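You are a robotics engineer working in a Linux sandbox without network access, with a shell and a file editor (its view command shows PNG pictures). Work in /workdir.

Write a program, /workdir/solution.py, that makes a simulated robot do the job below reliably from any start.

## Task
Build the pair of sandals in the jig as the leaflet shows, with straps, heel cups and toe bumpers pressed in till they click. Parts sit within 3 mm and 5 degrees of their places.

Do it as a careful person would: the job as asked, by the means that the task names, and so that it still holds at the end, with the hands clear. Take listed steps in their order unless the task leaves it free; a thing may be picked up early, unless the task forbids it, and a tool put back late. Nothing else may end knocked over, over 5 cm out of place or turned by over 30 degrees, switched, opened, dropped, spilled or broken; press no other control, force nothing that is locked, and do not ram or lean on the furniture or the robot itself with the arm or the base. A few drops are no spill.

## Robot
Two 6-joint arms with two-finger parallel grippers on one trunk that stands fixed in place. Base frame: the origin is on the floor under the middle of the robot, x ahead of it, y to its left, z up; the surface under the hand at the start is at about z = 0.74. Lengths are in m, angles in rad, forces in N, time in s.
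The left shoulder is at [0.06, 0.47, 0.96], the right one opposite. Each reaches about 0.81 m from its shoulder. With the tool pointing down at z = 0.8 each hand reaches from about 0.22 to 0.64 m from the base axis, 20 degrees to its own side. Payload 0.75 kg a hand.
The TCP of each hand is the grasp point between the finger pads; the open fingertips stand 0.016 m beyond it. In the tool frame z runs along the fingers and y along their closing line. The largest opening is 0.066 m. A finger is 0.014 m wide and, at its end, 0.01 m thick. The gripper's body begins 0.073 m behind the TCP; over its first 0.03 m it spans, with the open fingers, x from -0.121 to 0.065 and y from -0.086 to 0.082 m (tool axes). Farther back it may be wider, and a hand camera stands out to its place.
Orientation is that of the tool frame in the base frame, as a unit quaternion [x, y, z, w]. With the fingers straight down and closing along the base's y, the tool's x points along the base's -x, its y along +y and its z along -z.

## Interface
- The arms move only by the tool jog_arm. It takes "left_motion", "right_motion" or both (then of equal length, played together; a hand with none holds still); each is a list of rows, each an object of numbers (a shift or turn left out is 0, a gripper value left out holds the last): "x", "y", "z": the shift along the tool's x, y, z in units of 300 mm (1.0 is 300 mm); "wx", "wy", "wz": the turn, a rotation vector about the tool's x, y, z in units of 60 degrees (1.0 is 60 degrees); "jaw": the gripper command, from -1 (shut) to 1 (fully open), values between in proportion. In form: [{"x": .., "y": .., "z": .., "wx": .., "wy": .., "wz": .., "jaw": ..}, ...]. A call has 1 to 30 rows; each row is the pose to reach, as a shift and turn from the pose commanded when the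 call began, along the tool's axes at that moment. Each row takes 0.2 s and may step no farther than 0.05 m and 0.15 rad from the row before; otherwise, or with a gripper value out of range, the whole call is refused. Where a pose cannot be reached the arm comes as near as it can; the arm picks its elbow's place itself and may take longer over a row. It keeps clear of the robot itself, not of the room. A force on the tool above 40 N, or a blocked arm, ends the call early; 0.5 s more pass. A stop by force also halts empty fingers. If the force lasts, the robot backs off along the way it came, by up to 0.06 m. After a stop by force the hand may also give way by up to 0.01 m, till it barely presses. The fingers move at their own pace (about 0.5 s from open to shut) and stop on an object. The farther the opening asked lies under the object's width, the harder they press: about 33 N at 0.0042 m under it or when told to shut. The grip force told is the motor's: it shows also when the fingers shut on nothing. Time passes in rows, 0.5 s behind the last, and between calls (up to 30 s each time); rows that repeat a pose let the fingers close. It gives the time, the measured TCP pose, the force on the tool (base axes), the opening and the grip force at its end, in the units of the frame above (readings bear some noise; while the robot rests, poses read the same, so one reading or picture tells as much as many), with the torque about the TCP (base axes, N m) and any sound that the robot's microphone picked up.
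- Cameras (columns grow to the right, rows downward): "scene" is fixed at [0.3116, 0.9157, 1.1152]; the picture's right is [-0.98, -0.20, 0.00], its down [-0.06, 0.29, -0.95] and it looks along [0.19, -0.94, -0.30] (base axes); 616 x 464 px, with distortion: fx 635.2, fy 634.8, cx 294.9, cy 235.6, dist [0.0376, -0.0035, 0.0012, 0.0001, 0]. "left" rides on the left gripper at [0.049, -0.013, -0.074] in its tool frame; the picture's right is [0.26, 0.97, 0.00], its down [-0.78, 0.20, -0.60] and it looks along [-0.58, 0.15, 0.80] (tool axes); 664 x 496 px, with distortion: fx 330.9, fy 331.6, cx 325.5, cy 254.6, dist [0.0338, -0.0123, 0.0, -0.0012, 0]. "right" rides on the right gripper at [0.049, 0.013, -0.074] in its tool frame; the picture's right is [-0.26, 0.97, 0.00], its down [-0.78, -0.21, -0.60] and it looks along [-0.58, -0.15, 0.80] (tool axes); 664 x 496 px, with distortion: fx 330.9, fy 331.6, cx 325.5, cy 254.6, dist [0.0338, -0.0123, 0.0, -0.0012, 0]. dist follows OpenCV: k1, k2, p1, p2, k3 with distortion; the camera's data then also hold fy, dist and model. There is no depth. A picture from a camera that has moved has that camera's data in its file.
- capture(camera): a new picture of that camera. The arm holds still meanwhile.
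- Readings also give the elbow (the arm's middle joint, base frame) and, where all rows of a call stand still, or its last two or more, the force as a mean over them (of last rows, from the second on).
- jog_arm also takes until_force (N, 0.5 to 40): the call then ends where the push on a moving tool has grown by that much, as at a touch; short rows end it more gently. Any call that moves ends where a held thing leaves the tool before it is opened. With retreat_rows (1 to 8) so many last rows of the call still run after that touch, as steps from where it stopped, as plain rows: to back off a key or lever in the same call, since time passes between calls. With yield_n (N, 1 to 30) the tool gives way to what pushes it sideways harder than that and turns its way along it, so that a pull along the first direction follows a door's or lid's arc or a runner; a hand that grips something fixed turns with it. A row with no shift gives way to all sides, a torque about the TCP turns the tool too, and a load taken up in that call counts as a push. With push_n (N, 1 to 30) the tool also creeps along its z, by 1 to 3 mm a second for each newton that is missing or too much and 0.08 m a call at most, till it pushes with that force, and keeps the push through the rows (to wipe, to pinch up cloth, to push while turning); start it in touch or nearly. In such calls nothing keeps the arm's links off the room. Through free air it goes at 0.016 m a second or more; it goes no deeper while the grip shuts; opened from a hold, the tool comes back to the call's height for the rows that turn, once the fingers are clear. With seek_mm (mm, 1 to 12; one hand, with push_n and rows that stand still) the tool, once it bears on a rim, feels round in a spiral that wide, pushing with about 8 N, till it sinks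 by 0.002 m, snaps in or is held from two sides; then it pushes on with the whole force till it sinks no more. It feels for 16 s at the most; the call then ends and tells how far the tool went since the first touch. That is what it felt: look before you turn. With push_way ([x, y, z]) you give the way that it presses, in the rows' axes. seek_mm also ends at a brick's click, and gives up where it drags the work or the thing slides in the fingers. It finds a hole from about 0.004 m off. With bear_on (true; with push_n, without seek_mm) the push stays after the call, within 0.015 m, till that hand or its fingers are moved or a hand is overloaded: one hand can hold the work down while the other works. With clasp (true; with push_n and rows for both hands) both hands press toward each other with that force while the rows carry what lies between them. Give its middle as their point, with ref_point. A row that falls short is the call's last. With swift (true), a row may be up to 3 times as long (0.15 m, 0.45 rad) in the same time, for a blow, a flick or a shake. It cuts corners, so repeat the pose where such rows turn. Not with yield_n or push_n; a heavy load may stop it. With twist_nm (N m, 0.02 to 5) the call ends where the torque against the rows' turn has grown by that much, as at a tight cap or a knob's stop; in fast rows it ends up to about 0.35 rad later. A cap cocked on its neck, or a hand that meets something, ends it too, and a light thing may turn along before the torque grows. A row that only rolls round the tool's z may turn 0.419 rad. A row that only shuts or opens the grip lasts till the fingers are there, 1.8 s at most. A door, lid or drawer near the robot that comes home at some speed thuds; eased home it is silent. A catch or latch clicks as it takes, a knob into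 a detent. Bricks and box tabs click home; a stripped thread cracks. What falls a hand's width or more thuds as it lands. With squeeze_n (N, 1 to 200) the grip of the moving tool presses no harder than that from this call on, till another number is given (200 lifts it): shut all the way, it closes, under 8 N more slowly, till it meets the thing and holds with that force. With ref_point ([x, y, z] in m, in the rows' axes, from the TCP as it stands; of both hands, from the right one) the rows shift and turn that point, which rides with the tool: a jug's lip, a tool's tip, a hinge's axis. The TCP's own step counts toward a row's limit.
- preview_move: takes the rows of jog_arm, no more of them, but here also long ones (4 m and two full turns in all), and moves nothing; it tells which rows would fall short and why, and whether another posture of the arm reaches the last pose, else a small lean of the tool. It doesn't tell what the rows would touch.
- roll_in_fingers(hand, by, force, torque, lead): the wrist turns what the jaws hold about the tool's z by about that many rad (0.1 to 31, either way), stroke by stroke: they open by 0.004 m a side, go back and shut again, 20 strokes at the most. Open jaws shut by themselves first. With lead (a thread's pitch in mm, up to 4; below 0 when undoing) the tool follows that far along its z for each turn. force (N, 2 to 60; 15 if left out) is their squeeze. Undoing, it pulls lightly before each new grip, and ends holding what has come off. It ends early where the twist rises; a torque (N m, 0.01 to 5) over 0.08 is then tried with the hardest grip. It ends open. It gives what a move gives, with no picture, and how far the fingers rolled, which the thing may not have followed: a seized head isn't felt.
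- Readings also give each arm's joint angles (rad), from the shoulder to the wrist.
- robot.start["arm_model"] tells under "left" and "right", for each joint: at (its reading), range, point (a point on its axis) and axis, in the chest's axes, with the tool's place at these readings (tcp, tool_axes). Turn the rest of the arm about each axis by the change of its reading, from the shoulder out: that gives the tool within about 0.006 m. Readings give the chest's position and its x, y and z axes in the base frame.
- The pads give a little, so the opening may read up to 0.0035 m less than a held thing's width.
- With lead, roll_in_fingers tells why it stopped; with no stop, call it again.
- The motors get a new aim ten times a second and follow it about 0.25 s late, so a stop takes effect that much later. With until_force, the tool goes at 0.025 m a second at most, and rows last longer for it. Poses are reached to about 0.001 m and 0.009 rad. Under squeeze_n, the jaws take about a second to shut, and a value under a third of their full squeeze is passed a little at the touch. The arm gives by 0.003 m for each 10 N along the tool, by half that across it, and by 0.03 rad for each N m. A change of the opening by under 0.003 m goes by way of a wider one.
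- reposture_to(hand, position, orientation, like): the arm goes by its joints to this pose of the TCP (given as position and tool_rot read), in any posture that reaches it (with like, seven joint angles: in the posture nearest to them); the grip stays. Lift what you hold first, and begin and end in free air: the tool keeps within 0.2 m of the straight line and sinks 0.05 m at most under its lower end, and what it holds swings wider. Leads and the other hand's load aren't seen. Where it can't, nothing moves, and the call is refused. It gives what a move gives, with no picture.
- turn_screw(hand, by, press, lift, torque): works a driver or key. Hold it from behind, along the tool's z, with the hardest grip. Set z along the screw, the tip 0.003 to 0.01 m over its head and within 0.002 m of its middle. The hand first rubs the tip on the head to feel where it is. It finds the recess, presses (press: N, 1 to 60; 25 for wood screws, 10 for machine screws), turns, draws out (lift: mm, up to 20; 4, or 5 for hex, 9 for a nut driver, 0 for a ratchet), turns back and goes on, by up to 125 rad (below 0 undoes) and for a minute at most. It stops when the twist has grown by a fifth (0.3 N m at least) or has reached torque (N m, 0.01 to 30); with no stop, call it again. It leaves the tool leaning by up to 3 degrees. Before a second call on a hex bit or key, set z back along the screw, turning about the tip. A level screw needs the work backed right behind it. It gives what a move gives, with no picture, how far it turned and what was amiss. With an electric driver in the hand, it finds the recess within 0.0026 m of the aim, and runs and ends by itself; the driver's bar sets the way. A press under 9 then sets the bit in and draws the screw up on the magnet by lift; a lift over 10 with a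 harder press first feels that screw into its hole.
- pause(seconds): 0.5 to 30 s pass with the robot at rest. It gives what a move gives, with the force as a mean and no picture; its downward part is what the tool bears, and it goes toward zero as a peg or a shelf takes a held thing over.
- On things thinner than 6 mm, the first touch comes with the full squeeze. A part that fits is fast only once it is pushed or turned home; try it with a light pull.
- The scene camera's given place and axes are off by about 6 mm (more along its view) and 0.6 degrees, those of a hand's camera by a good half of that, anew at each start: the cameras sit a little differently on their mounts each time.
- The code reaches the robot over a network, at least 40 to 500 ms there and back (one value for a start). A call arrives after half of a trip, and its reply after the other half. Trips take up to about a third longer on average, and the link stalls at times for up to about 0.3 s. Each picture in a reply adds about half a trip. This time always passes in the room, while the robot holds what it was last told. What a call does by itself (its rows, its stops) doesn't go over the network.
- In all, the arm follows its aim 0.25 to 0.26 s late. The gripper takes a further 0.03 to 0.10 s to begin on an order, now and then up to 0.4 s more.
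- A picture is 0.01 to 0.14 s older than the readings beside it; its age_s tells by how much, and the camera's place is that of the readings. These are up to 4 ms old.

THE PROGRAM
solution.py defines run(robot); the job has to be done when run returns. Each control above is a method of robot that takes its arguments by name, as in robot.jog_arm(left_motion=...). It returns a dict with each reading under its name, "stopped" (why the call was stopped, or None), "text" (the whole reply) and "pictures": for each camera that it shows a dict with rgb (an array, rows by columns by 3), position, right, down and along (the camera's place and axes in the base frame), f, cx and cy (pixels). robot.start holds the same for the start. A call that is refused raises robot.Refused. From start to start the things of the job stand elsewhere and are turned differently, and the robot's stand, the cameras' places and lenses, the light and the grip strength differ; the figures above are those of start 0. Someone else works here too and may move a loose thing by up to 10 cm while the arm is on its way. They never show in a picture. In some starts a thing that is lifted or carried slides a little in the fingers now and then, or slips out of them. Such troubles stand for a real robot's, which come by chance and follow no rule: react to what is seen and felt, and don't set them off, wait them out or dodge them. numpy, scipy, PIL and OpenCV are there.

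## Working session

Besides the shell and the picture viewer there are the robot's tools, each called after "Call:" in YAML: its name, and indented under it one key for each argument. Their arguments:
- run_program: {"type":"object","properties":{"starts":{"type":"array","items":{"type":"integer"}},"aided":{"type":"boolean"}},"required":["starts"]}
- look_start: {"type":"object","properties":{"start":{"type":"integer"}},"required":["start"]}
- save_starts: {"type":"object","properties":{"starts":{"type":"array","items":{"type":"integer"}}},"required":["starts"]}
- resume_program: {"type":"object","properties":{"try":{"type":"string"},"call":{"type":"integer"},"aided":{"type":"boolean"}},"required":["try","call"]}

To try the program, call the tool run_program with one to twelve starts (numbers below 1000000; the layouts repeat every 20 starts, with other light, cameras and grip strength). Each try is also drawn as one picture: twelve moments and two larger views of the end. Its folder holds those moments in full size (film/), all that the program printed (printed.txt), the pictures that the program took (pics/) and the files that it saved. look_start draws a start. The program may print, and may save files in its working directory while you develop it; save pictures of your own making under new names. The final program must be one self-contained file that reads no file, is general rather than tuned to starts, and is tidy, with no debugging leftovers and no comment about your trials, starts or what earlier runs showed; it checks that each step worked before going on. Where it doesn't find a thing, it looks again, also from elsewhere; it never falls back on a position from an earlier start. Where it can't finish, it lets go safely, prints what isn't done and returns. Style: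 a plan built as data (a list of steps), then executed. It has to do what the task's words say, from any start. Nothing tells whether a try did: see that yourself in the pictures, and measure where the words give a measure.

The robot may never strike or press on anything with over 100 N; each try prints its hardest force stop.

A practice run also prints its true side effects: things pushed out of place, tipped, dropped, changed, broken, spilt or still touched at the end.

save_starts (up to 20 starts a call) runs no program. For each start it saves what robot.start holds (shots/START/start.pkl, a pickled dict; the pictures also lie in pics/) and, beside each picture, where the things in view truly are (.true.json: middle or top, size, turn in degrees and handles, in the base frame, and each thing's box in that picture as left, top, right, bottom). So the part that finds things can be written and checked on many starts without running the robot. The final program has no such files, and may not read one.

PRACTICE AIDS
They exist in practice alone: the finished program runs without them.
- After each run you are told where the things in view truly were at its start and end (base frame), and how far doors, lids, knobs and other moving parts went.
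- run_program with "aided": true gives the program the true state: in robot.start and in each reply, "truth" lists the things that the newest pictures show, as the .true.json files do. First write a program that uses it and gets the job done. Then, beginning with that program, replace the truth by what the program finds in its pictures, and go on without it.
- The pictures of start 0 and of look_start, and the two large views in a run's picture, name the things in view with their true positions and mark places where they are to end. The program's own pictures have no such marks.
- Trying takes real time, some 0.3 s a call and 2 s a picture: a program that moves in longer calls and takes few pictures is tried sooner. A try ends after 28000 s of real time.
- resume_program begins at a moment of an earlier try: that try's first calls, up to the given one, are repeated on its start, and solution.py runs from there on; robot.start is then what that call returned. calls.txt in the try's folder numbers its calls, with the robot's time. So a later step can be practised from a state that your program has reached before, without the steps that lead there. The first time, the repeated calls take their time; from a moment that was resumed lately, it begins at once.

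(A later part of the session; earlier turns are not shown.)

```bash
cd /workdir; ls; ls src tmp runs; wc -l src/*
```

```text
build.py
dev.py
explore_lib.py
kin.py
mk.py
mkexp.py
params.json
params.py
pics
runs
shots
solution.py
src
start0
tmp
runs:
002_start0
003_start0
004_start0
005_start1
005_start2
006_start1
006_start2
007_start0
007_start1
007_start2
008_start1
009_start1

src:
a_head.py
b_shapes.py
c_models.py
d_picture.py
e_arm.py
f_world.py
g_job.py

tmp:
_S.py
an1.py
ba1.pkl
ba1.py
cal1.py
cal2.py
cmd.pkl
cmd.py
exp1.py
exp2.py
fing.py
fit.pkl
fit.py
geo.py
ld.py
m1.png
m2.png
montage.py
mounts.pkl
off.py
rec.py
t1.py
t2.py
t3.py
   80 src/a_head.py
  132 src/b_shapes.py
  126 src/c_models.py
  180 src/d_picture.py
  149 src/e_arm.py
  307 src/f_world.py
  237 src/g_job.py
 1211 total
```

```bash
cd /workdir; cat src/a_head.py src/b_shapes.py src/c_models.py
```

```text
"""Builds the pair of sandals in the jig, in the order of the leaflet."""
import itertools
from collections import namedtuple

import cv2
import numpy as np
from scipy.interpolate import CubicSpline
from scipy.spatial.transform import Rotation

MM = 0.001
DEG = np.pi / 180
TABLE = 0.74
UP = np.array([0.0, 0.0, 1.0])
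HANDS = ("left", "right")


# ---------------------------------------------------------------- poses (4 x 4 matrices)

def rot(vector):
    return cv2.Rodrigues(np.array(vector, float))[0]


def rotvec(matrix):
    return Rotation.from_matrix(matrix).as_rotvec()


def rx(angle):
    return rot([angle, 0, 0])


def ry(angle):
    return rot([0, angle, 0])


def rz(angle):
    return rot([0, 0, angle])


def pose(position=(0, 0, 0), axes=None):
    out = np.eye(4)
    out[:3, 3] = position
    if axes is not None:
        out[:3, :3] = axes
    return out


def inverse(a):
    return pose(-a[:3, :3].T @ a[:3, 3], a[:3, :3].T)


def apply(a, points):
    return np.asarray(points) @ a[:3, :3].T + a[:3, 3]


def nudged(a, delta):
    """The pose shifted by delta[:3] and turned about its origin by delta[3:], in the outer axes."""
    return pose(a[:3, 3] + delta[:3], rot(delta[3:]) @ a[:3, :3])


def shifted(a, shift):
    return pose(a[:3, 3] + shift, a[:3, :3])


def difference(a, b):
    """The nudge that takes pose b to pose a."""
    return np.r_[a[:3, 3] - b[:3, 3], rotvec(a[:3, :3] @ b[:3, :3].T)]


def yaw_of(a):
    return np.arctan2(a[1, 0], a[0, 0])


def unit(vectors):
    return vectors / np.maximum(np.linalg.norm(vectors, axis=-1, keepdims=True), 1e-12)


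def norm(vector):
    return float(np.linalg.norm(vector))


# ---------------------------------------------------------------- shapes (outlines in mm)

def resampled(points, step=0.25):
    """A closed outline with evenly spaced points, counter-clockwise."""
    points = np.asarray(points, float)
    ring = np.vstack([points, points[:1]])
    if np.sum(ring[:-1, 0] * ring[1:, 1] - ring[1:, 0] * ring[:-1, 1]) < 0:
        ring = ring[::-1]
    along = np.r_[0, np.cumsum(np.linalg.norm(np.diff(ring, axis=0), axis=1))]
    at = np.linspace(0, along[-1], int(along[-1] / step), endpoint=False)
    return np.c_[np.interp(at, along, ring[:, 0]), np.interp(at, along, ring[:, 1])]


def curve(points, closed=False, count=300):
    points = np.asarray(points, float)
    if closed:
        points = np.vstack([points, points[:1]])
    along = np.r_[0, np.cumsum(np.linalg.norm(np.diff(points, axis=0), axis=1))]
    spline = CubicSpline(along, points, bc_type="periodic" if closed else "not-a-knot")
    return spline(np.linspace(0, along[-1], count, endpoint=not closed))


def oblong(x, y, length, width, radius):
    corners = []
    for quarter, (sx, sy) in enumerate(((1, 1), (-1, 1), (-1, -1), (1, -1))):
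        angle = (quarter + np.linspace(0, 1, 13)) * np.pi / 2
        corners.append(np.c_[x + sx * (length / 2 - radius) + radius * np.cos(angle),
                             y + sy * (width / 2 - radius) + radius * np.sin(angle)])
    return np.vstack(corners)


def disc(x, y, diameter):
    return oblong(x, y, diameter, diameter, diameter / 2)


def band(line, width, rounded=False):
    """The outline of a strip along a line, with square or round ends."""
    tangent = unit(np.gradient(line, axis=0))
    side = tangent[:, ::-1] * [-1, 1]
    angle = np.linspace(0, np.pi, 13)[1:-1, None]
    outline = []
    for sign, end in ((1, -1), (-1, 0)):
        outline.append((line + sign * side * width / 2)[::sign])
        if rounded:
            outline.append(line[end] + sign * width / 2 * (np.cos(angle) * side[end] + np.sin(angle) * tangent[end]))
    return np.vstack(outline)


def both_halves(half, axis):
    """A line from its first half, which ends on the mirror line."""
    half = np.asarray(half, float)
    return np.vstack([half, half[-2::-1] * np.where(np.arange(2) == axis, -1, 1)])


Edges = namedtuple("Edges", "point normal tangent colour rim doubt")


class Prism:
    """An outline with holes, extruded from low to high along the z of its axes, with bevelled rims."""
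    CELL = 0.4

    def __init__(self, outline, low, high, colour, bevel=(0, 0), holes=(), hole_bevel=0.0, axes=np.eye(3),
                 doubt=0.3, hidden=()):
        self.low, self.high, self.colour, self.axes = low, high, colour, axes
        self.bevel, self.hole_bevel, self.doubt, self.hidden = bevel, hole_bevel, doubt, hidden
        self.loops = [resampled(outline)] + [resampled(hole)[::-1] for hole in holes]
        self.normals = [unit(np.roll(loop, -2, 0) - np.roll(loop, 2, 0))[:, ::-1] * [1, -1] for loop in self.loops]
        self.box = np.array([[*self.loops[0].min(0), low], [*self.loops[0].max(0), high]])
        self.corner = self.box[0, :2] - 2
        filled = np.zeros(((self.box[1, :2] + 2 - self.corner) / self.CELL).astype(int)[::-1], np.uint8)
        cv2.fillPoly(filled, [np.int32((loop - self.corner) / self.CELL * 16) for loop in self.loops], 1, shift=4)
        self.depth_map = (cv2.distanceTransform(filled, cv2.DIST_L2, 5) - 1) * self.CELL

    def depth(self, points):
        """How far points (mm, in the prism's axes) lie inside it; negative outside."""
        cell = np.rint((points[..., :2] - self.corner) / self.CELL).astype(int)
        rows, columns = self.depth_map.shape
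        side = self.depth_map[np.clip(cell[..., 1], 0, rows - 1), np.clip(cell[..., 0], 0, columns - 1)]
        under, over = self.high - points[..., 2], points[..., 2] - self.low
        return np.minimum.reduce([side, under, over, (side + under - self.bevel[1]) * 0.7,
                                  (side + over - self.bevel[0]) * 0.7])

    def hides(self, eye, points):
        """Which points the prism hides from the eye (metres, in the body's frame)."""
        eye, points = eye @ self.axes / MM, points @ self.axes / MM
        way = np.where(abs(eye - points) < 1e-9, 1e-9, eye - points)
        cuts = (self.box[:, None] - points) / way
        first, last = np.maximum(cuts.min(0).max(1), 0), np.minimum(cuts.max(0).min(1), 1)
        hit = np.flatnonzero(first < last)
        out = np.zeros(len(points), bool)
        if len(hit):
            at = first[hit, None] + (last - first)[hit, None] * np.linspace(0.01, 0.99, 28)
            out[hit] = self.depth(points[hit, None] + at[..., None] * way[hit, None]).max(1) > 0.45
        return out

    def edges(self, eye, spacing):
        """Points along the contours that the eye sees, about spacing (mm) apart."""
        eye = eye @ self.axes / MM
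        found = []

        def add(point, normal, tangent, is_hole):
            count = len(point)
            found.append((point, normal, tangent, np.full(count, is_hole),
                          np.full(count, self.doubt * (0.4 if is_hole else 1))))

        add(*np.zeros((3, 0, 3)), False)
        for number, (loop, normals) in enumerate(zip(self.loops, self.normals)):
            is_hole = number > 0
            stride = max(1, min(int(spacing / 0.25), len(loop) // 12))
            flat, wall = (np.c_[v[::stride], np.zeros(len(v[::stride]))] for v in (loop, normals))
            for name, level, sign, bevel in (("low", self.low, -1, self.bevel[0]), ("high", self.high, 1, self.bevel[1])):
                if name in self.hidden and not is_hole or is_hole and (eye[2] - level) * sign < 0:
                    continue
                bevel = self.hole_bevel if is_hole else bevel
                sight, cap = flat + UP * level - eye, UP * sign
                a, b = np.sum(wall * sight, 1)[:, None], (sight @ cap)[:, None]
                keep = (a * b < 0)[:, 0] | is_hole
                normal = wall if is_hole else unit(abs(b) * wall + abs(a) * cap)
                point = flat + UP * level - bevel * np.where((abs(a) > abs(b)) | is_hole, wall, cap)
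                add(point[keep], normal[keep], np.cross(UP, wall)[keep], is_hole)
            if not is_hole:
                facing = np.sum(normals * (loop - eye[:2]), 1) > 0
                levels = np.arange(self.low + self.bevel[0] + spacing / 2, self.high - self.bevel[1] - 0.5, spacing)
                for at in np.flatnonzero(facing != np.roll(facing, 1)):
                    normal = unit(np.r_[(loop[at] - eye[:2])[::-1] * [1, -1], 0])
                    ones = np.ones((len(levels), 1))
                    add(np.c_[ones * loop[at], levels], ones * normal * np.sign(normal[:2] @ normals[at]), ones * UP, False)
        point, normal, tangent, rim, doubt = (np.concatenate(column) for column in zip(*found))
        return Edges(point @ self.axes.T * MM, normal @ self.axes.T, tangent @ self.axes.T,
                     np.full(len(point), self.colour, object), rim, doubt * MM)


# ---------------------------------------------------------------- the things of the job (mm; left sandal, toe to +x)

SOLE = curve(@sole@, closed=True)
POCKETS = {"heel cushion": @heel@, "shank": @shank@, "ball cushion": @ball@}
INSERTS = {"heel cushion": (22, 22, 11), "shank": (48, 10, @shankr@), "ball cushion": (32, 22, @ballr@)}
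SOCKETS = {"heel cup": @cuph@,
           "toe bumper": @bumh@,
           "instep strap": @insh@,
           "middle strap": @midh@,
           "toe strap": @toeh@}
WALLS = {"heel cup": (@cup@, @cupw@, @cuptop@),
         "toe bumper": (@bum@, @bumw@, @bumtop@)}
ARCHES = {"instep strap": @ins@,
          "middle strap": @mid@,
          "toe strap": @toe@}
COLOURS = {"outsole": "white", "footbed": "cork", "shank": "black", "heel cushion": "blue", "ball cushion": "pink",
           "heel cup": "teal", "toe bumper": "purple", "instep strap": "red", "middle strap": "orange",
           "toe strap": "yellow"}
SOLE_HEIGHT, TREAD, PEG = 12.0, @tread@, @peg@
PLATE, NEST = @plate@, @nest@
RACK = @rack@
RACK_PLACES = dict(zip(SOCKETS, zip((@cupx@, @bumx@, 0, 0, 0), @slots@)))
ACROSS = np.array([[0.0, 0, 1], [1, 0, 0], [0, 1, 0]])


def pegs_of(kind):
    return np.array(SOCKETS[kind]) - np.mean(SOCKETS[kind], 0)


def pocket(kind):
    length, width, radius = INSERTS[kind]
    return oblong(*POCKETS[kind], length + @clear@, width + @clear@, radius + @clear@ / 2)


def sole_prisms(kind, side):
    flip = [1, side]
    pockets = [name for name in POCKETS if kind == "outsole" or name != "shank"]
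    holes = [disc(x, y, @hole@) for places in SOCKETS.values() for x, y in places] + [pocket(name) for name in pockets]
    holes = [hole * flip for hole in holes]
    if kind == "footbed":
        return [Prism(SOLE * flip, 0, SOLE_HEIGHT, "cork", (@bedbev@, @bedbev@), holes, hidden=["low"])]
    return [Prism(SOLE * flip, TREAD, SOLE_HEIGHT, "white", (0, @solebev@), holes, hidden=["low"]),
            Prism(SOLE * flip, 0, TREAD, "brown", hidden=["low", "high"], doubt=2)]


def part_prisms(kind, side):
    """A part's shape. Its origin is under its middle; that of a pegged part is where the pegs begin."""
    colour = COLOURS[kind]
    if kind in ("outsole", "footbed"):
        return sole_prisms(kind, side)
    if kind in INSERTS:
        height, bevel = (14, @shankbev@) if kind == "shank" else (20, @cushbev@)
        return [Prism(oblong(0, 0, *INSERTS[kind]), 0, height, colour, (bevel, bevel), doubt=0.2)]
    if kind in WALLS:
        half, width, height = WALLS[kind]
        body = Prism(band(curve(both_halves(half, 1)), width, True), 0, height, colour, (0, @cupbev@), doubt=0.2)
    else:
        arch = curve(both_halves(ARCHES[kind], 0))
        outline = band(arch, np.interp(arch[:, 1:], (0, arch[:, 1].max()), @strapw@))
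        body = Prism(outline, -8, 8, colour, (@strapbev@, @strapbev@), axes=ACROSS, doubt=0.25)
    return [body] + [Prism(disc(x, y, @pegd@), -PEG, 0, "peg", (@pegbev@, 0), doubt=0.15, hidden=["high"])
                     for x, y in pegs_of(kind)]


def jig_prisms():
    length, width, height = PLATE
    prisms = [Prism(oblong(0, 0, length, width, @plater@), 0, height, "green", (0, 0.5), doubt=0.5)]
    loop = resampled(SOLE)
    outward = unit(np.roll(loop, -8, 0) - np.roll(loop, 8, 0))[:, ::-1] * [1, -1]
    line = loop + outward * (@ribgap@ + @ribw@ / 2)
    heel_end, toe_end = @ribends@
    for chosen in (loop[:, 0] < heel_end, loop[:, 0] > toe_end):
        start = np.argmax(chosen & ~np.roll(chosen, 1))
        rib = band(np.roll(line, -start, 0)[:chosen.sum():4], @ribw@) + NEST
        prisms += [Prism(rib * [1, side], height, height + @ribh@, "grey", (0, @ribbev@)) for side in (1, -1)]
    return prisms


def rack_prisms():
    length, width, height = RACK
    holes = [disc(x + dx, side * y + dy, @hole@) for kind, (x, y) in RACK_PLACES.items()
             for side in (1, -1) for dx, dy in pegs_of(kind)]
    return [Prism(oblong(0, 0, width, length, @rackr@), 0, height, "green", (0, @rackbev@), holes, doubt=0.5)]


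def rack_place(kind, side):
    x, y = RACK_PLACES[kind]
    return pose(np.array([x, side * y, RACK[2]]) * MM)


def seat(kind, side):
    """Where a part belongs: an outsole in the jig, the others in the frame of the sole that takes them."""
    if kind == "outsole":
        place = (*NEST, PLATE[2])
    elif kind == "footbed":
        place = (0, 0, SOLE_HEIGHT)
    elif kind in POCKETS:
        place = (*POCKETS[kind], TREAD)
    else:
        place = (*np.mean(SOCKETS[kind], 0), SOLE_HEIGHT)
    return pose(np.array(place) * [MM, side * MM, MM])


class Body:
    """A rigid thing. Its pose is given in its parent: the base frame (None), another body or a hand's tool."""

    def __init__(self, kind, side, prisms):
        self.kind, self.side, self.prisms = kind, side, prisms
        self.parent, self.pose, self.slot, self.quality = None, None, None, None
        corners = np.vstack([np.array(list(itertools.product(*p.box.T))) @ p.axes.T for p in prisms]) * MM
        self.box = np.array([corners.min(0), corners.max(0)])
        self.middle, self.radius = self.box.mean(0), norm(self.box[1] - self.box[0]) / 2

    def __str__(self):
        return {1: "left ", -1: "right ", 0: ""}[self.side] + self.kind

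    def edges(self, eye, spacing):
        return Edges(*(np.concatenate(column) for column in zip(*(p.edges(eye, spacing) for p in self.prisms))))

    def hides(self, eye, points):
        return np.any([prism.hides(eye, points) for prism in self.prisms], 0)

    def holds(self, points):
        return np.any([prism.depth(points @ prism.axes / MM) > 0 for prism in self.prisms], 0)
```

```bash
cd /workdir; cat src/d_picture.py src/e_arm.py
```

```text
# ---------------------------------------------------------------- pictures

HUES = {"red": (357, 11, 0.50, 1.1), "orange": (26, 11, 0.72, 1.1), "cork": (30, 12, 0.33, 0.74),
        "brown": (28, 12, 0.45, 0.90), "yellow": (49, 10, 0.55, 1.1), "green": (140, 27, 0.17, 0.75),
        "teal": (183, 14, 0.45, 1.1), "blue": (214, 13, 0.55, 1.1), "purple": (268, 20, 0.35, 1.1),
        "pink": (335, 15, 0.20, 0.62)}
FINGER = @finger@
Contour = namedtuple("Contour", "point pixel across colour rim doubt")


def ramp(value, zero, one):
    return np.clip((value - zero) / (one - zero), 0, 1)


def sample(image, pixels):
    pixels = pixels.astype(np.float32)
    return cv2.remap(image, pixels[..., 0], pixels[..., 1], cv2.INTER_LINEAR, borderMode=cv2.BORDER_REPLICATE)


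def white_balance(rgb):
    """Gains that make the bench, the commonest nearly grey surface, grey."""
    pixels = rgb[::3, ::3].reshape(-1, 3).astype(float)
    pixels = pixels[(pixels.min(1) > 70) & (pixels.max(1) < 245)]
    gains = np.ones(3)
    for limit in (0.25, 0.12, 0.06):
        balanced = pixels * gains
        grey = pixels[np.ptp(balanced, axis=1) < limit * balanced.max(1)]
        if len(grey) > 100:
            gains = 1 / np.median(grey / grey.mean(1, keepdims=True), 0)
    return gains


def finger_points(gap, side):
    """Corners of one finger in the tool frame: tip (2), outer edge, inner edge, knuckle (2)."""
    return (np.array(FINGER) * MM + [0, gap / 2, 0]) * [1, side, 1]


class Picture:
    def __init__(self, shot, gains):
        self.focus = np.array([shot["f"], shot.get("fy", shot["f"])])
        self.centre = np.array([shot["cx"], shot["cy"]])
        self.distortion = np.array(shot.get("dist", np.zeros(5)), float)
        self.rgb = cv2.GaussianBlur(np.float32(shot["rgb"] * gains), (0, 0), 0.6)
        self.size = np.array(self.rgb.shape[1::-1])
        self.hue, self.saturation, self.value = cv2.split(cv2.cvtColor(self.rgb, cv2.COLOR_RGB2HSV))
        light = self.rgb @ np.float32([0.3, 0.55, 0.15])
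        self.channels = np.dstack([light, self.rgb[..., 0] - light, self.rgb[..., 2] - light])
        self.seen = set()
        self.unmask()

    def unmask(self):
        self.clear, self.maps = np.ones(self.hue.shape, np.float32), {}

    def project(self, points):
        """Pixels of points in the camera's frame."""
        flat = points[..., :2] / np.maximum(points[..., 2:], 1e-3)
        flat = flat / np.maximum(1, np.linalg.norm(flat, axis=-1, keepdims=True) / 2.2)
        k1, k2, p1, p2, k3 = self.distortion
        x, y = flat[..., 0], flat[..., 1]
        r = np.minimum(x * x + y * y, 2.0)
        skew = np.stack([2 * p1 * x * y + p2 * (r + 2 * x * x), p1 * (r + 2 * y * y) + 2 * p2 * x * y], -1)
        return (flat * (1 + r * (k1 + r * (k2 + r * k3)))[..., None] + skew) * self.focus + self.centre

    def slopes(self, points):
        """How the pixels of points change with the points: n x 2 x 3."""
        out = np.zeros((len(points), 2, 3))
        out[:, 0, 0] = out[:, 1, 1] = 1
        out[:, :, 2] = -points[:, :2] / points[:, 2:]
        return out * self.focus[:, None] / points[:, 2:, None]

    def rays(self, pixels):
        flat = (np.reshape(pixels, (-1, 2)) - self.centre) / self.focus
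        flat = cv2.undistortPoints(flat[:, None], np.eye(3), self.distortion)[:, 0]
        return np.c_[flat, np.ones(len(flat))]

    def mask_fingers(self, mount, gap):
        covered = np.zeros(self.clear.shape, np.uint8)
        for side in (1, -1):
            corners = apply(inverse(mount), finger_points(gap, side))
            for chosen in ((0, 1, 2, 3), (1, 3, 4, 5)):
                ends = corners[list(chosen)]
                points = np.concatenate([np.linspace(a, b, 12) for a, b in itertools.combinations(ends, 2)])
                cv2.fillConvexPoly(covered, cv2.convexHull(np.int32(self.project(points))), 1)
        self.clear = np.float32(1 - cv2.dilate(covered, np.ones((7, 7), np.uint8)))
        self.clear[[0, 1, -2, -1]] = self.clear[:, [0, 1, -2, -1]] = 0
        self.maps = {}

    def likeness(self, colour, blur=0):
        """Per pixel, from 0 to 1, how well it matches a colour."""
        if (colour, blur) not in self.maps:
            self.maps[colour, blur] = self.blurred(self.likeness(colour), blur) if blur else self.match(colour)
        return self.maps[colour, blur]

    def blurred(self, image, blur):
        weight = cv2.GaussianBlur(self.clear, (0, 0), blur)
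        return cv2.GaussianBlur(image * self.clear, (0, 0), blur) / np.maximum(weight, 0.05)

    def match(self, colour):
        if colour in HUES:
            hue, spread, least, most = HUES[colour]
            off = abs((self.hue - hue + 180) % 360 - 180)
            return (ramp(off, 1.4 * spread, 0.8 * spread) * ramp(self.saturation, least - 0.08, least + 0.04)
                    * ramp(self.saturation, most + 0.08, most - 0.02) * ramp(self.value, 12, 30))
        grey = (self.saturation < 0.15) & (self.clear > 0) & (self.value > 70)
        bench = np.median(self.value[grey]) if grey.sum() > 500 else 150
        if colour == "black":
            return ramp(self.value, 0.55 * bench, 0.38 * bench) * ramp(self.saturation, 0.45, 0.3)
        pale = ramp(self.saturation, 0.3, 0.17) * ramp(self.value, 40, 65)
        return pale * (ramp(self.value, 0.9 * bench, min(1.3 * bench, 250)) * 0.6 + 0.4) if colour == "white" else pale

    def contour(self, body, bodies, views, spacing=4.0):
        """The edge points of a body that can be seen; views holds each body's pose in the camera's frame."""
        view = views[body]
        eye = inverse(view)[:3, 3]
        distance = max(norm(np.clip(eye, *body.box) - eye), 0.06)
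        edges = body.edges(eye, min(spacing * distance / self.focus[0] / MM, 4.0))
        points = apply(view, edges.point)
        pixels = self.project(points)
        keep = np.flatnonzero((points[:, 2] > 0.02) & np.all((pixels > 3) & (pixels < self.size - 4), 1))
        keep = keep[self.clear[pixels[keep, 1].astype(int), pixels[keep, 0].astype(int)] > 0]
        for other in bodies:
            back = inverse(views[other])
            if len(keep) and self.may_hide(other, views[other], points[keep]):
                keep = keep[~other.hides(back[:3, 3], apply(back, points[keep]))]
        slopes = self.slopes(points[keep])
        along, outward = (np.einsum("nij,nj->ni", slopes, v[keep] @ view[:3, :3].T) for v in (edges.tangent, edges.normal))
        across = unit(along[:, ::-1] * [1, -1])
        across *= np.where(np.sum(across * outward, 1) < 0, -1, 1)[:, None]
        doubt = np.hypot(0.35, edges.doubt[keep] * self.focus[0] / points[keep, 2])
        return Contour(edges.point[keep], pixels[keep], across, edges.colour[keep], edges.rim[keep], doubt)

    @staticmethod
    def may_hide(body, view, points):
        middle = apply(view, body.middle)
        along = np.clip(points @ middle / np.sum(points * points, 1), 0, 1)
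        return np.linalg.norm(along[:, None] * points - middle, axis=1).min() < body.radius

    def find_edges(self, contour, reach):
        """How far (px) along its normal each contour point meets a fitting edge, and how clear that is (0: none)."""
        count = len(contour.pixel)
        if not count:
            return np.zeros(0), np.zeros(0)
        steps = np.arange(-2 * int(reach) - 7, 2 * int(reach) + 8) / 2
        pixels = contour.pixel[:, None] + steps[:, None] * contour.across[:, None]
        profile, clear = sample(self.channels, pixels), sample(self.clear, pixels)
        own = np.zeros(clear.shape, np.float32)
        for colour in set(contour.colour):
            chosen = contour.colour == colour
            own[chosen] = sample(self.likeness(colour), pixels[chosen])

        def at(values, offset):
            return values[:, 6 + offset:values.shape[1] - 6 + offset]

        change = at(profile, -2) - at(profile, 2)
        tint = np.linalg.norm(change * np.float32([0.5, 1.3, 1.3]), axis=2)
        white, black, peg = (contour.colour[:, None] == colour for colour in ("white", "black", "peg"))
        by_light = white | black | contour.rim[:, None]
        strength = np.where(by_light, np.where(black, -1, 1) * change[..., 0], tint)
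        inside, outside = (at(own, -4) + at(own, -6)) / 2, np.minimum(at(own, 4), at(own, 6))
        score = np.sqrt(np.maximum(strength, 0)) * inside * np.where(by_light, 1, 1 - np.where(peg, 0.7, 0.9) * outside)
        score *= (at(clear, -3) > 0.99) & (at(clear, 3) > 0.99) & (strength > 7)
        peak = (strength[:, 1:-1] >= strength[:, :-2]) & (strength[:, 1:-1] > strength[:, 2:])
        places, score = steps[7:-7], score[:, 1:-1] * peak
        best = np.argmax(score * np.exp(-(places / reach) ** 2), 1)
        rows = np.arange(count)
        before, top, after = (strength[rows, best + k] for k in range(3))
        fine = 0.25 * (before - after) / np.minimum(before - 2 * top + after, -1e-3)
        return places[best] + np.clip(fine, -0.25, 0.25), ramp(score[rows, best], 0.8, 4.0)

    def agreement(self, contour, pixels, blur):
        """For many placings of a contour (m x n x 2), how far its colours lie inside it rather than outside."""
        total = np.zeros(len(pixels))
        for colour in set(contour.colour) - {"peg", "brown"}:
            chosen = contour.colour == colour
            step, at = blur * contour.across[chosen], pixels[:, chosen]
            image = self.likeness(colour, blur * 0.7)
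            total += np.sum((sample(image, at - step) - sample(image, at + step)) * sample(self.clear, at), 1)
        return total


# ---------------------------------------------------------------- the arms

DOWN = np.diag([-1.0, 1, -1])
JOINT_AXES = np.eye(3)[[2, 1, 1, 2, 1, 2]]
LINKS = np.array([[0, 0, 0], [0.06, 0, 0.3], [0, 0, 0.3], [0, 0, 0], [0, 0, 0.1997], [0, 0, 0]])
REACH = 0.603
OPEN = 0.066
MOUNTS = {"left": pose([0.049, -0.0125, -0.074], rot(np.array([-31.19, -24.01, 72.36]) * DEG)),
          "right": pose([0.049, 0.0125, -0.074], rot(np.array([-25.68, -33.41, 100.85]) * DEG))}
STIFFNESS = np.array([70.0, 250, 230, 100, 100, 14])
FRICTION = np.array([0.008, 0.014, -0.007, 0.004, 0.004, 0.008])
TRIM_DOUBT = np.r_[[0.035] * 3, [0.05] * 3, [0.02] * 4, [0.005] * 3, [0.001] * 3, [0.005] * 3, [0.0006] * 3, [0.002] * 3]
WANDER = slice(19, 25)


def attitude(yaw, tilt):
    """Tool axes with the fingers leaning forward by tilt, then turned about the vertical."""
    return rz(yaw) @ ry(-tilt) @ DOWN


class Hand:
    """One arm: its readings, its kinematics, and the trim that takes readings to true poses."""

    def __init__(self, robot, name):
        self.robot, self.name = robot, name
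        self.side = 1 if name == "left" else -1
        self.signs = np.where(JOINT_AXES[:, 2] > 0, -self.side, 1)
        self.shoulder = np.array([0.06, 0.47 * self.side, 0.96])
        self.mount, self.trim, self.slot = MOUNTS[name], np.zeros(len(TRIM_DOUBT)), None
        self.gains, self.looked_from, self.load = None, None, None
        self.read(robot.start)
        self.command, self.opening = self.forward(self.angles)[0], OPEN
        self.sag, self.sag_doubt = np.zeros(6), 0.004

    def read(self, reply):
        self.angles = np.delete(reply[self.name + "_joint angles"], 2)
        self.gap = reply[self.name + "_finger_gap"]
        self.force = np.array(reply.get(self.name + "_mean force", reply[self.name + "_contact_force"]))

    def forward(self, angles):
        """The tool's pose and its Jacobian."""
        place, axes, points, ways = self.shoulder, np.eye(3), [], []
        for axis, link, angle in zip(JOINT_AXES * self.signs[:, None], LINKS, angles):
            points.append(place)
            ways.append(axes @ axis)
            axes = axes @ rot(axis * angle)
            place = place + axes @ link
        return pose(place, axes), np.hstack([np.cross(ways, place - np.array(points)), ways]).T

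    def wrist(self, tool):
        return tool[:3, 3] - tool[:3, 2] * LINKS[4, 2] - self.shoulder

    def within_reach(self, tool):
        wrist = self.wrist(tool)
        return shifted(tool, unit(wrist) * min(0, REACH - norm(wrist)))

    def solve(self, tool):
        wrist = self.wrist(self.within_reach(tool))
        upper, lower, crank = norm(LINKS[1]), LINKS[2, 2], np.arctan2(LINKS[1, 0], LINKS[1, 2])
        bend = np.arccos(np.clip((wrist @ wrist - upper ** 2 - lower ** 2) / (2 * upper * lower), -1, 1))
        waist = np.arctan2(wrist[1], wrist[0])
        lean = np.arctan2(norm(wrist[:2]), wrist[2]) - np.arctan2(lower * np.sin(bend), upper + lower * np.cos(bend))
        rest = (rz(waist) @ ry(lean + bend)).T @ tool[:3, :3]
        return self.signs * [waist, lean - crank, bend + crank, np.arctan2(rest[1, 2], rest[0, 2]),
                             np.arccos(np.clip(rest[2, 2], -1, 1)), np.arctan2(rest[2, 1], -rest[2, 0])]

    def true_pose(self, angles):
        """Where the tool truly is at these readings, and how that changes with the trim."""
        weight = -self.forward(angles)[1][2, 1:5]
        tool, jacobian = self.forward(angles + self.trim[:6] + np.r_[0, weight * self.trim[6:10], 0])
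        slopes = np.hstack([jacobian, jacobian[:, 1:5] * weight, np.eye(6)[:, :3], np.kron(np.eye(2), tool[:3, :3]), np.eye(6)])
        return nudged(tool, slopes[:, 10:] @ self.trim[10:]), slopes

    @property
    def tool(self):
        return self.true_pose(self.angles)[0]

    @property
    def camera(self):
        return self.tool @ self.mount

    def reading_for(self, target):
        """The pose that the arm reads when the tool is truly at the target."""
        reading = target
        for _ in range(4):
            angles = self.solve(reading)
            reading = nudged(self.forward(angles)[0], difference(target, self.true_pose(angles)[0]))
        return reading

    def command_for(self, target, push=0.0):
        """The command that takes the tool to the target, there to bear down with push (N)."""
        reading = self.reading_for(target)
        jacobian = self.forward(self.solve(reading))[1]
        return nudged(reading, jacobian @ (-push * jacobian[2] / STIFFNESS) - self.sag)

    def send(self, commands, **options):
        """Plays commanded poses as rows. Tells whether all of them ran."""
        for first in range(0, len(commands), 30):
            rows, chunk = [], [self.within_reach(c) for c in commands[first:first + 30]]
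            for command in chunk:
                step = inverse(self.command) @ command
                values = np.r_[step[:3, 3] / 0.3, rotvec(step[:3, :3]) / (60 * DEG), 2 * self.opening / OPEN - 1]
                rows.append(dict(zip(("x", "y", "z", "wx", "wy", "wz", "jaw"), map(float, values))))
            self.reply = self.robot.jog_arm(**{self.name + "_motion": rows}, **options)
            self.read(self.reply)
            self.sag_doubt = np.hypot(self.sag_doubt, 0.015 * norm(difference(chunk[-1], self.command)[:3]))
            self.command = chunk[-1]
            if self.reply["stopped"] or "out of reach" in self.reply["text"]:
                self.command, self.sag_doubt = self.forward(self.angles)[0], 0.01
                self.sag = np.zeros(6)
                return False
        return True

    def line(self, command, step=0.035, least=1):
        delta = difference(command, self.command)
        count = max(least, int(np.ceil(max(norm(delta[:3]) / step, norm(delta[3:]) / 0.12))))
        return [nudged(self.command, delta * k / count) for k in range(1, count + 1)]

    def shaken(self, commands, strengths):
        """Commands with a quick to and fro of the joints laid over them, which frees them from their friction."""
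        shake = self.forward(self.solve(commands[-1]))[1] @ FRICTION
        return [nudged(c, shake * s * (-1) ** k) for k, (c, s) in enumerate(zip(commands, strengths))]

    def learn_sag(self, doubt):
        gain = self.sag_doubt ** 2 / (self.sag_doubt ** 2 + doubt ** 2)
        self.sag += gain * (difference(self.forward(self.angles)[0], self.command) - self.sag)
        self.sag_doubt = np.hypot(self.sag_doubt * np.sqrt(1 - gain), 0.0004)

    def move(self, target, step=0.035):
        """Goes straight to a true pose, to within a few millimetres."""
        done = self.send(self.line(self.command_for(target), step))
        if done:
            self.learn_sag(0.006)
        return done

    def settle(self, target, step=0.02):
        """Goes straight to a true pose and shakes off the friction there."""
        way = self.line(self.command_for(target), step)
        fading = np.linspace(1.8, 0, 9)
        done = self.send(way[:-1] + self.shaken(way[-1:] * len(fading), fading))
        if done:
            self.learn_sag(0.0008)
        return done

    def set_fingers(self, opening):
        self.opening = min(opening, OPEN)
        self.send([self.command] * 3)
```

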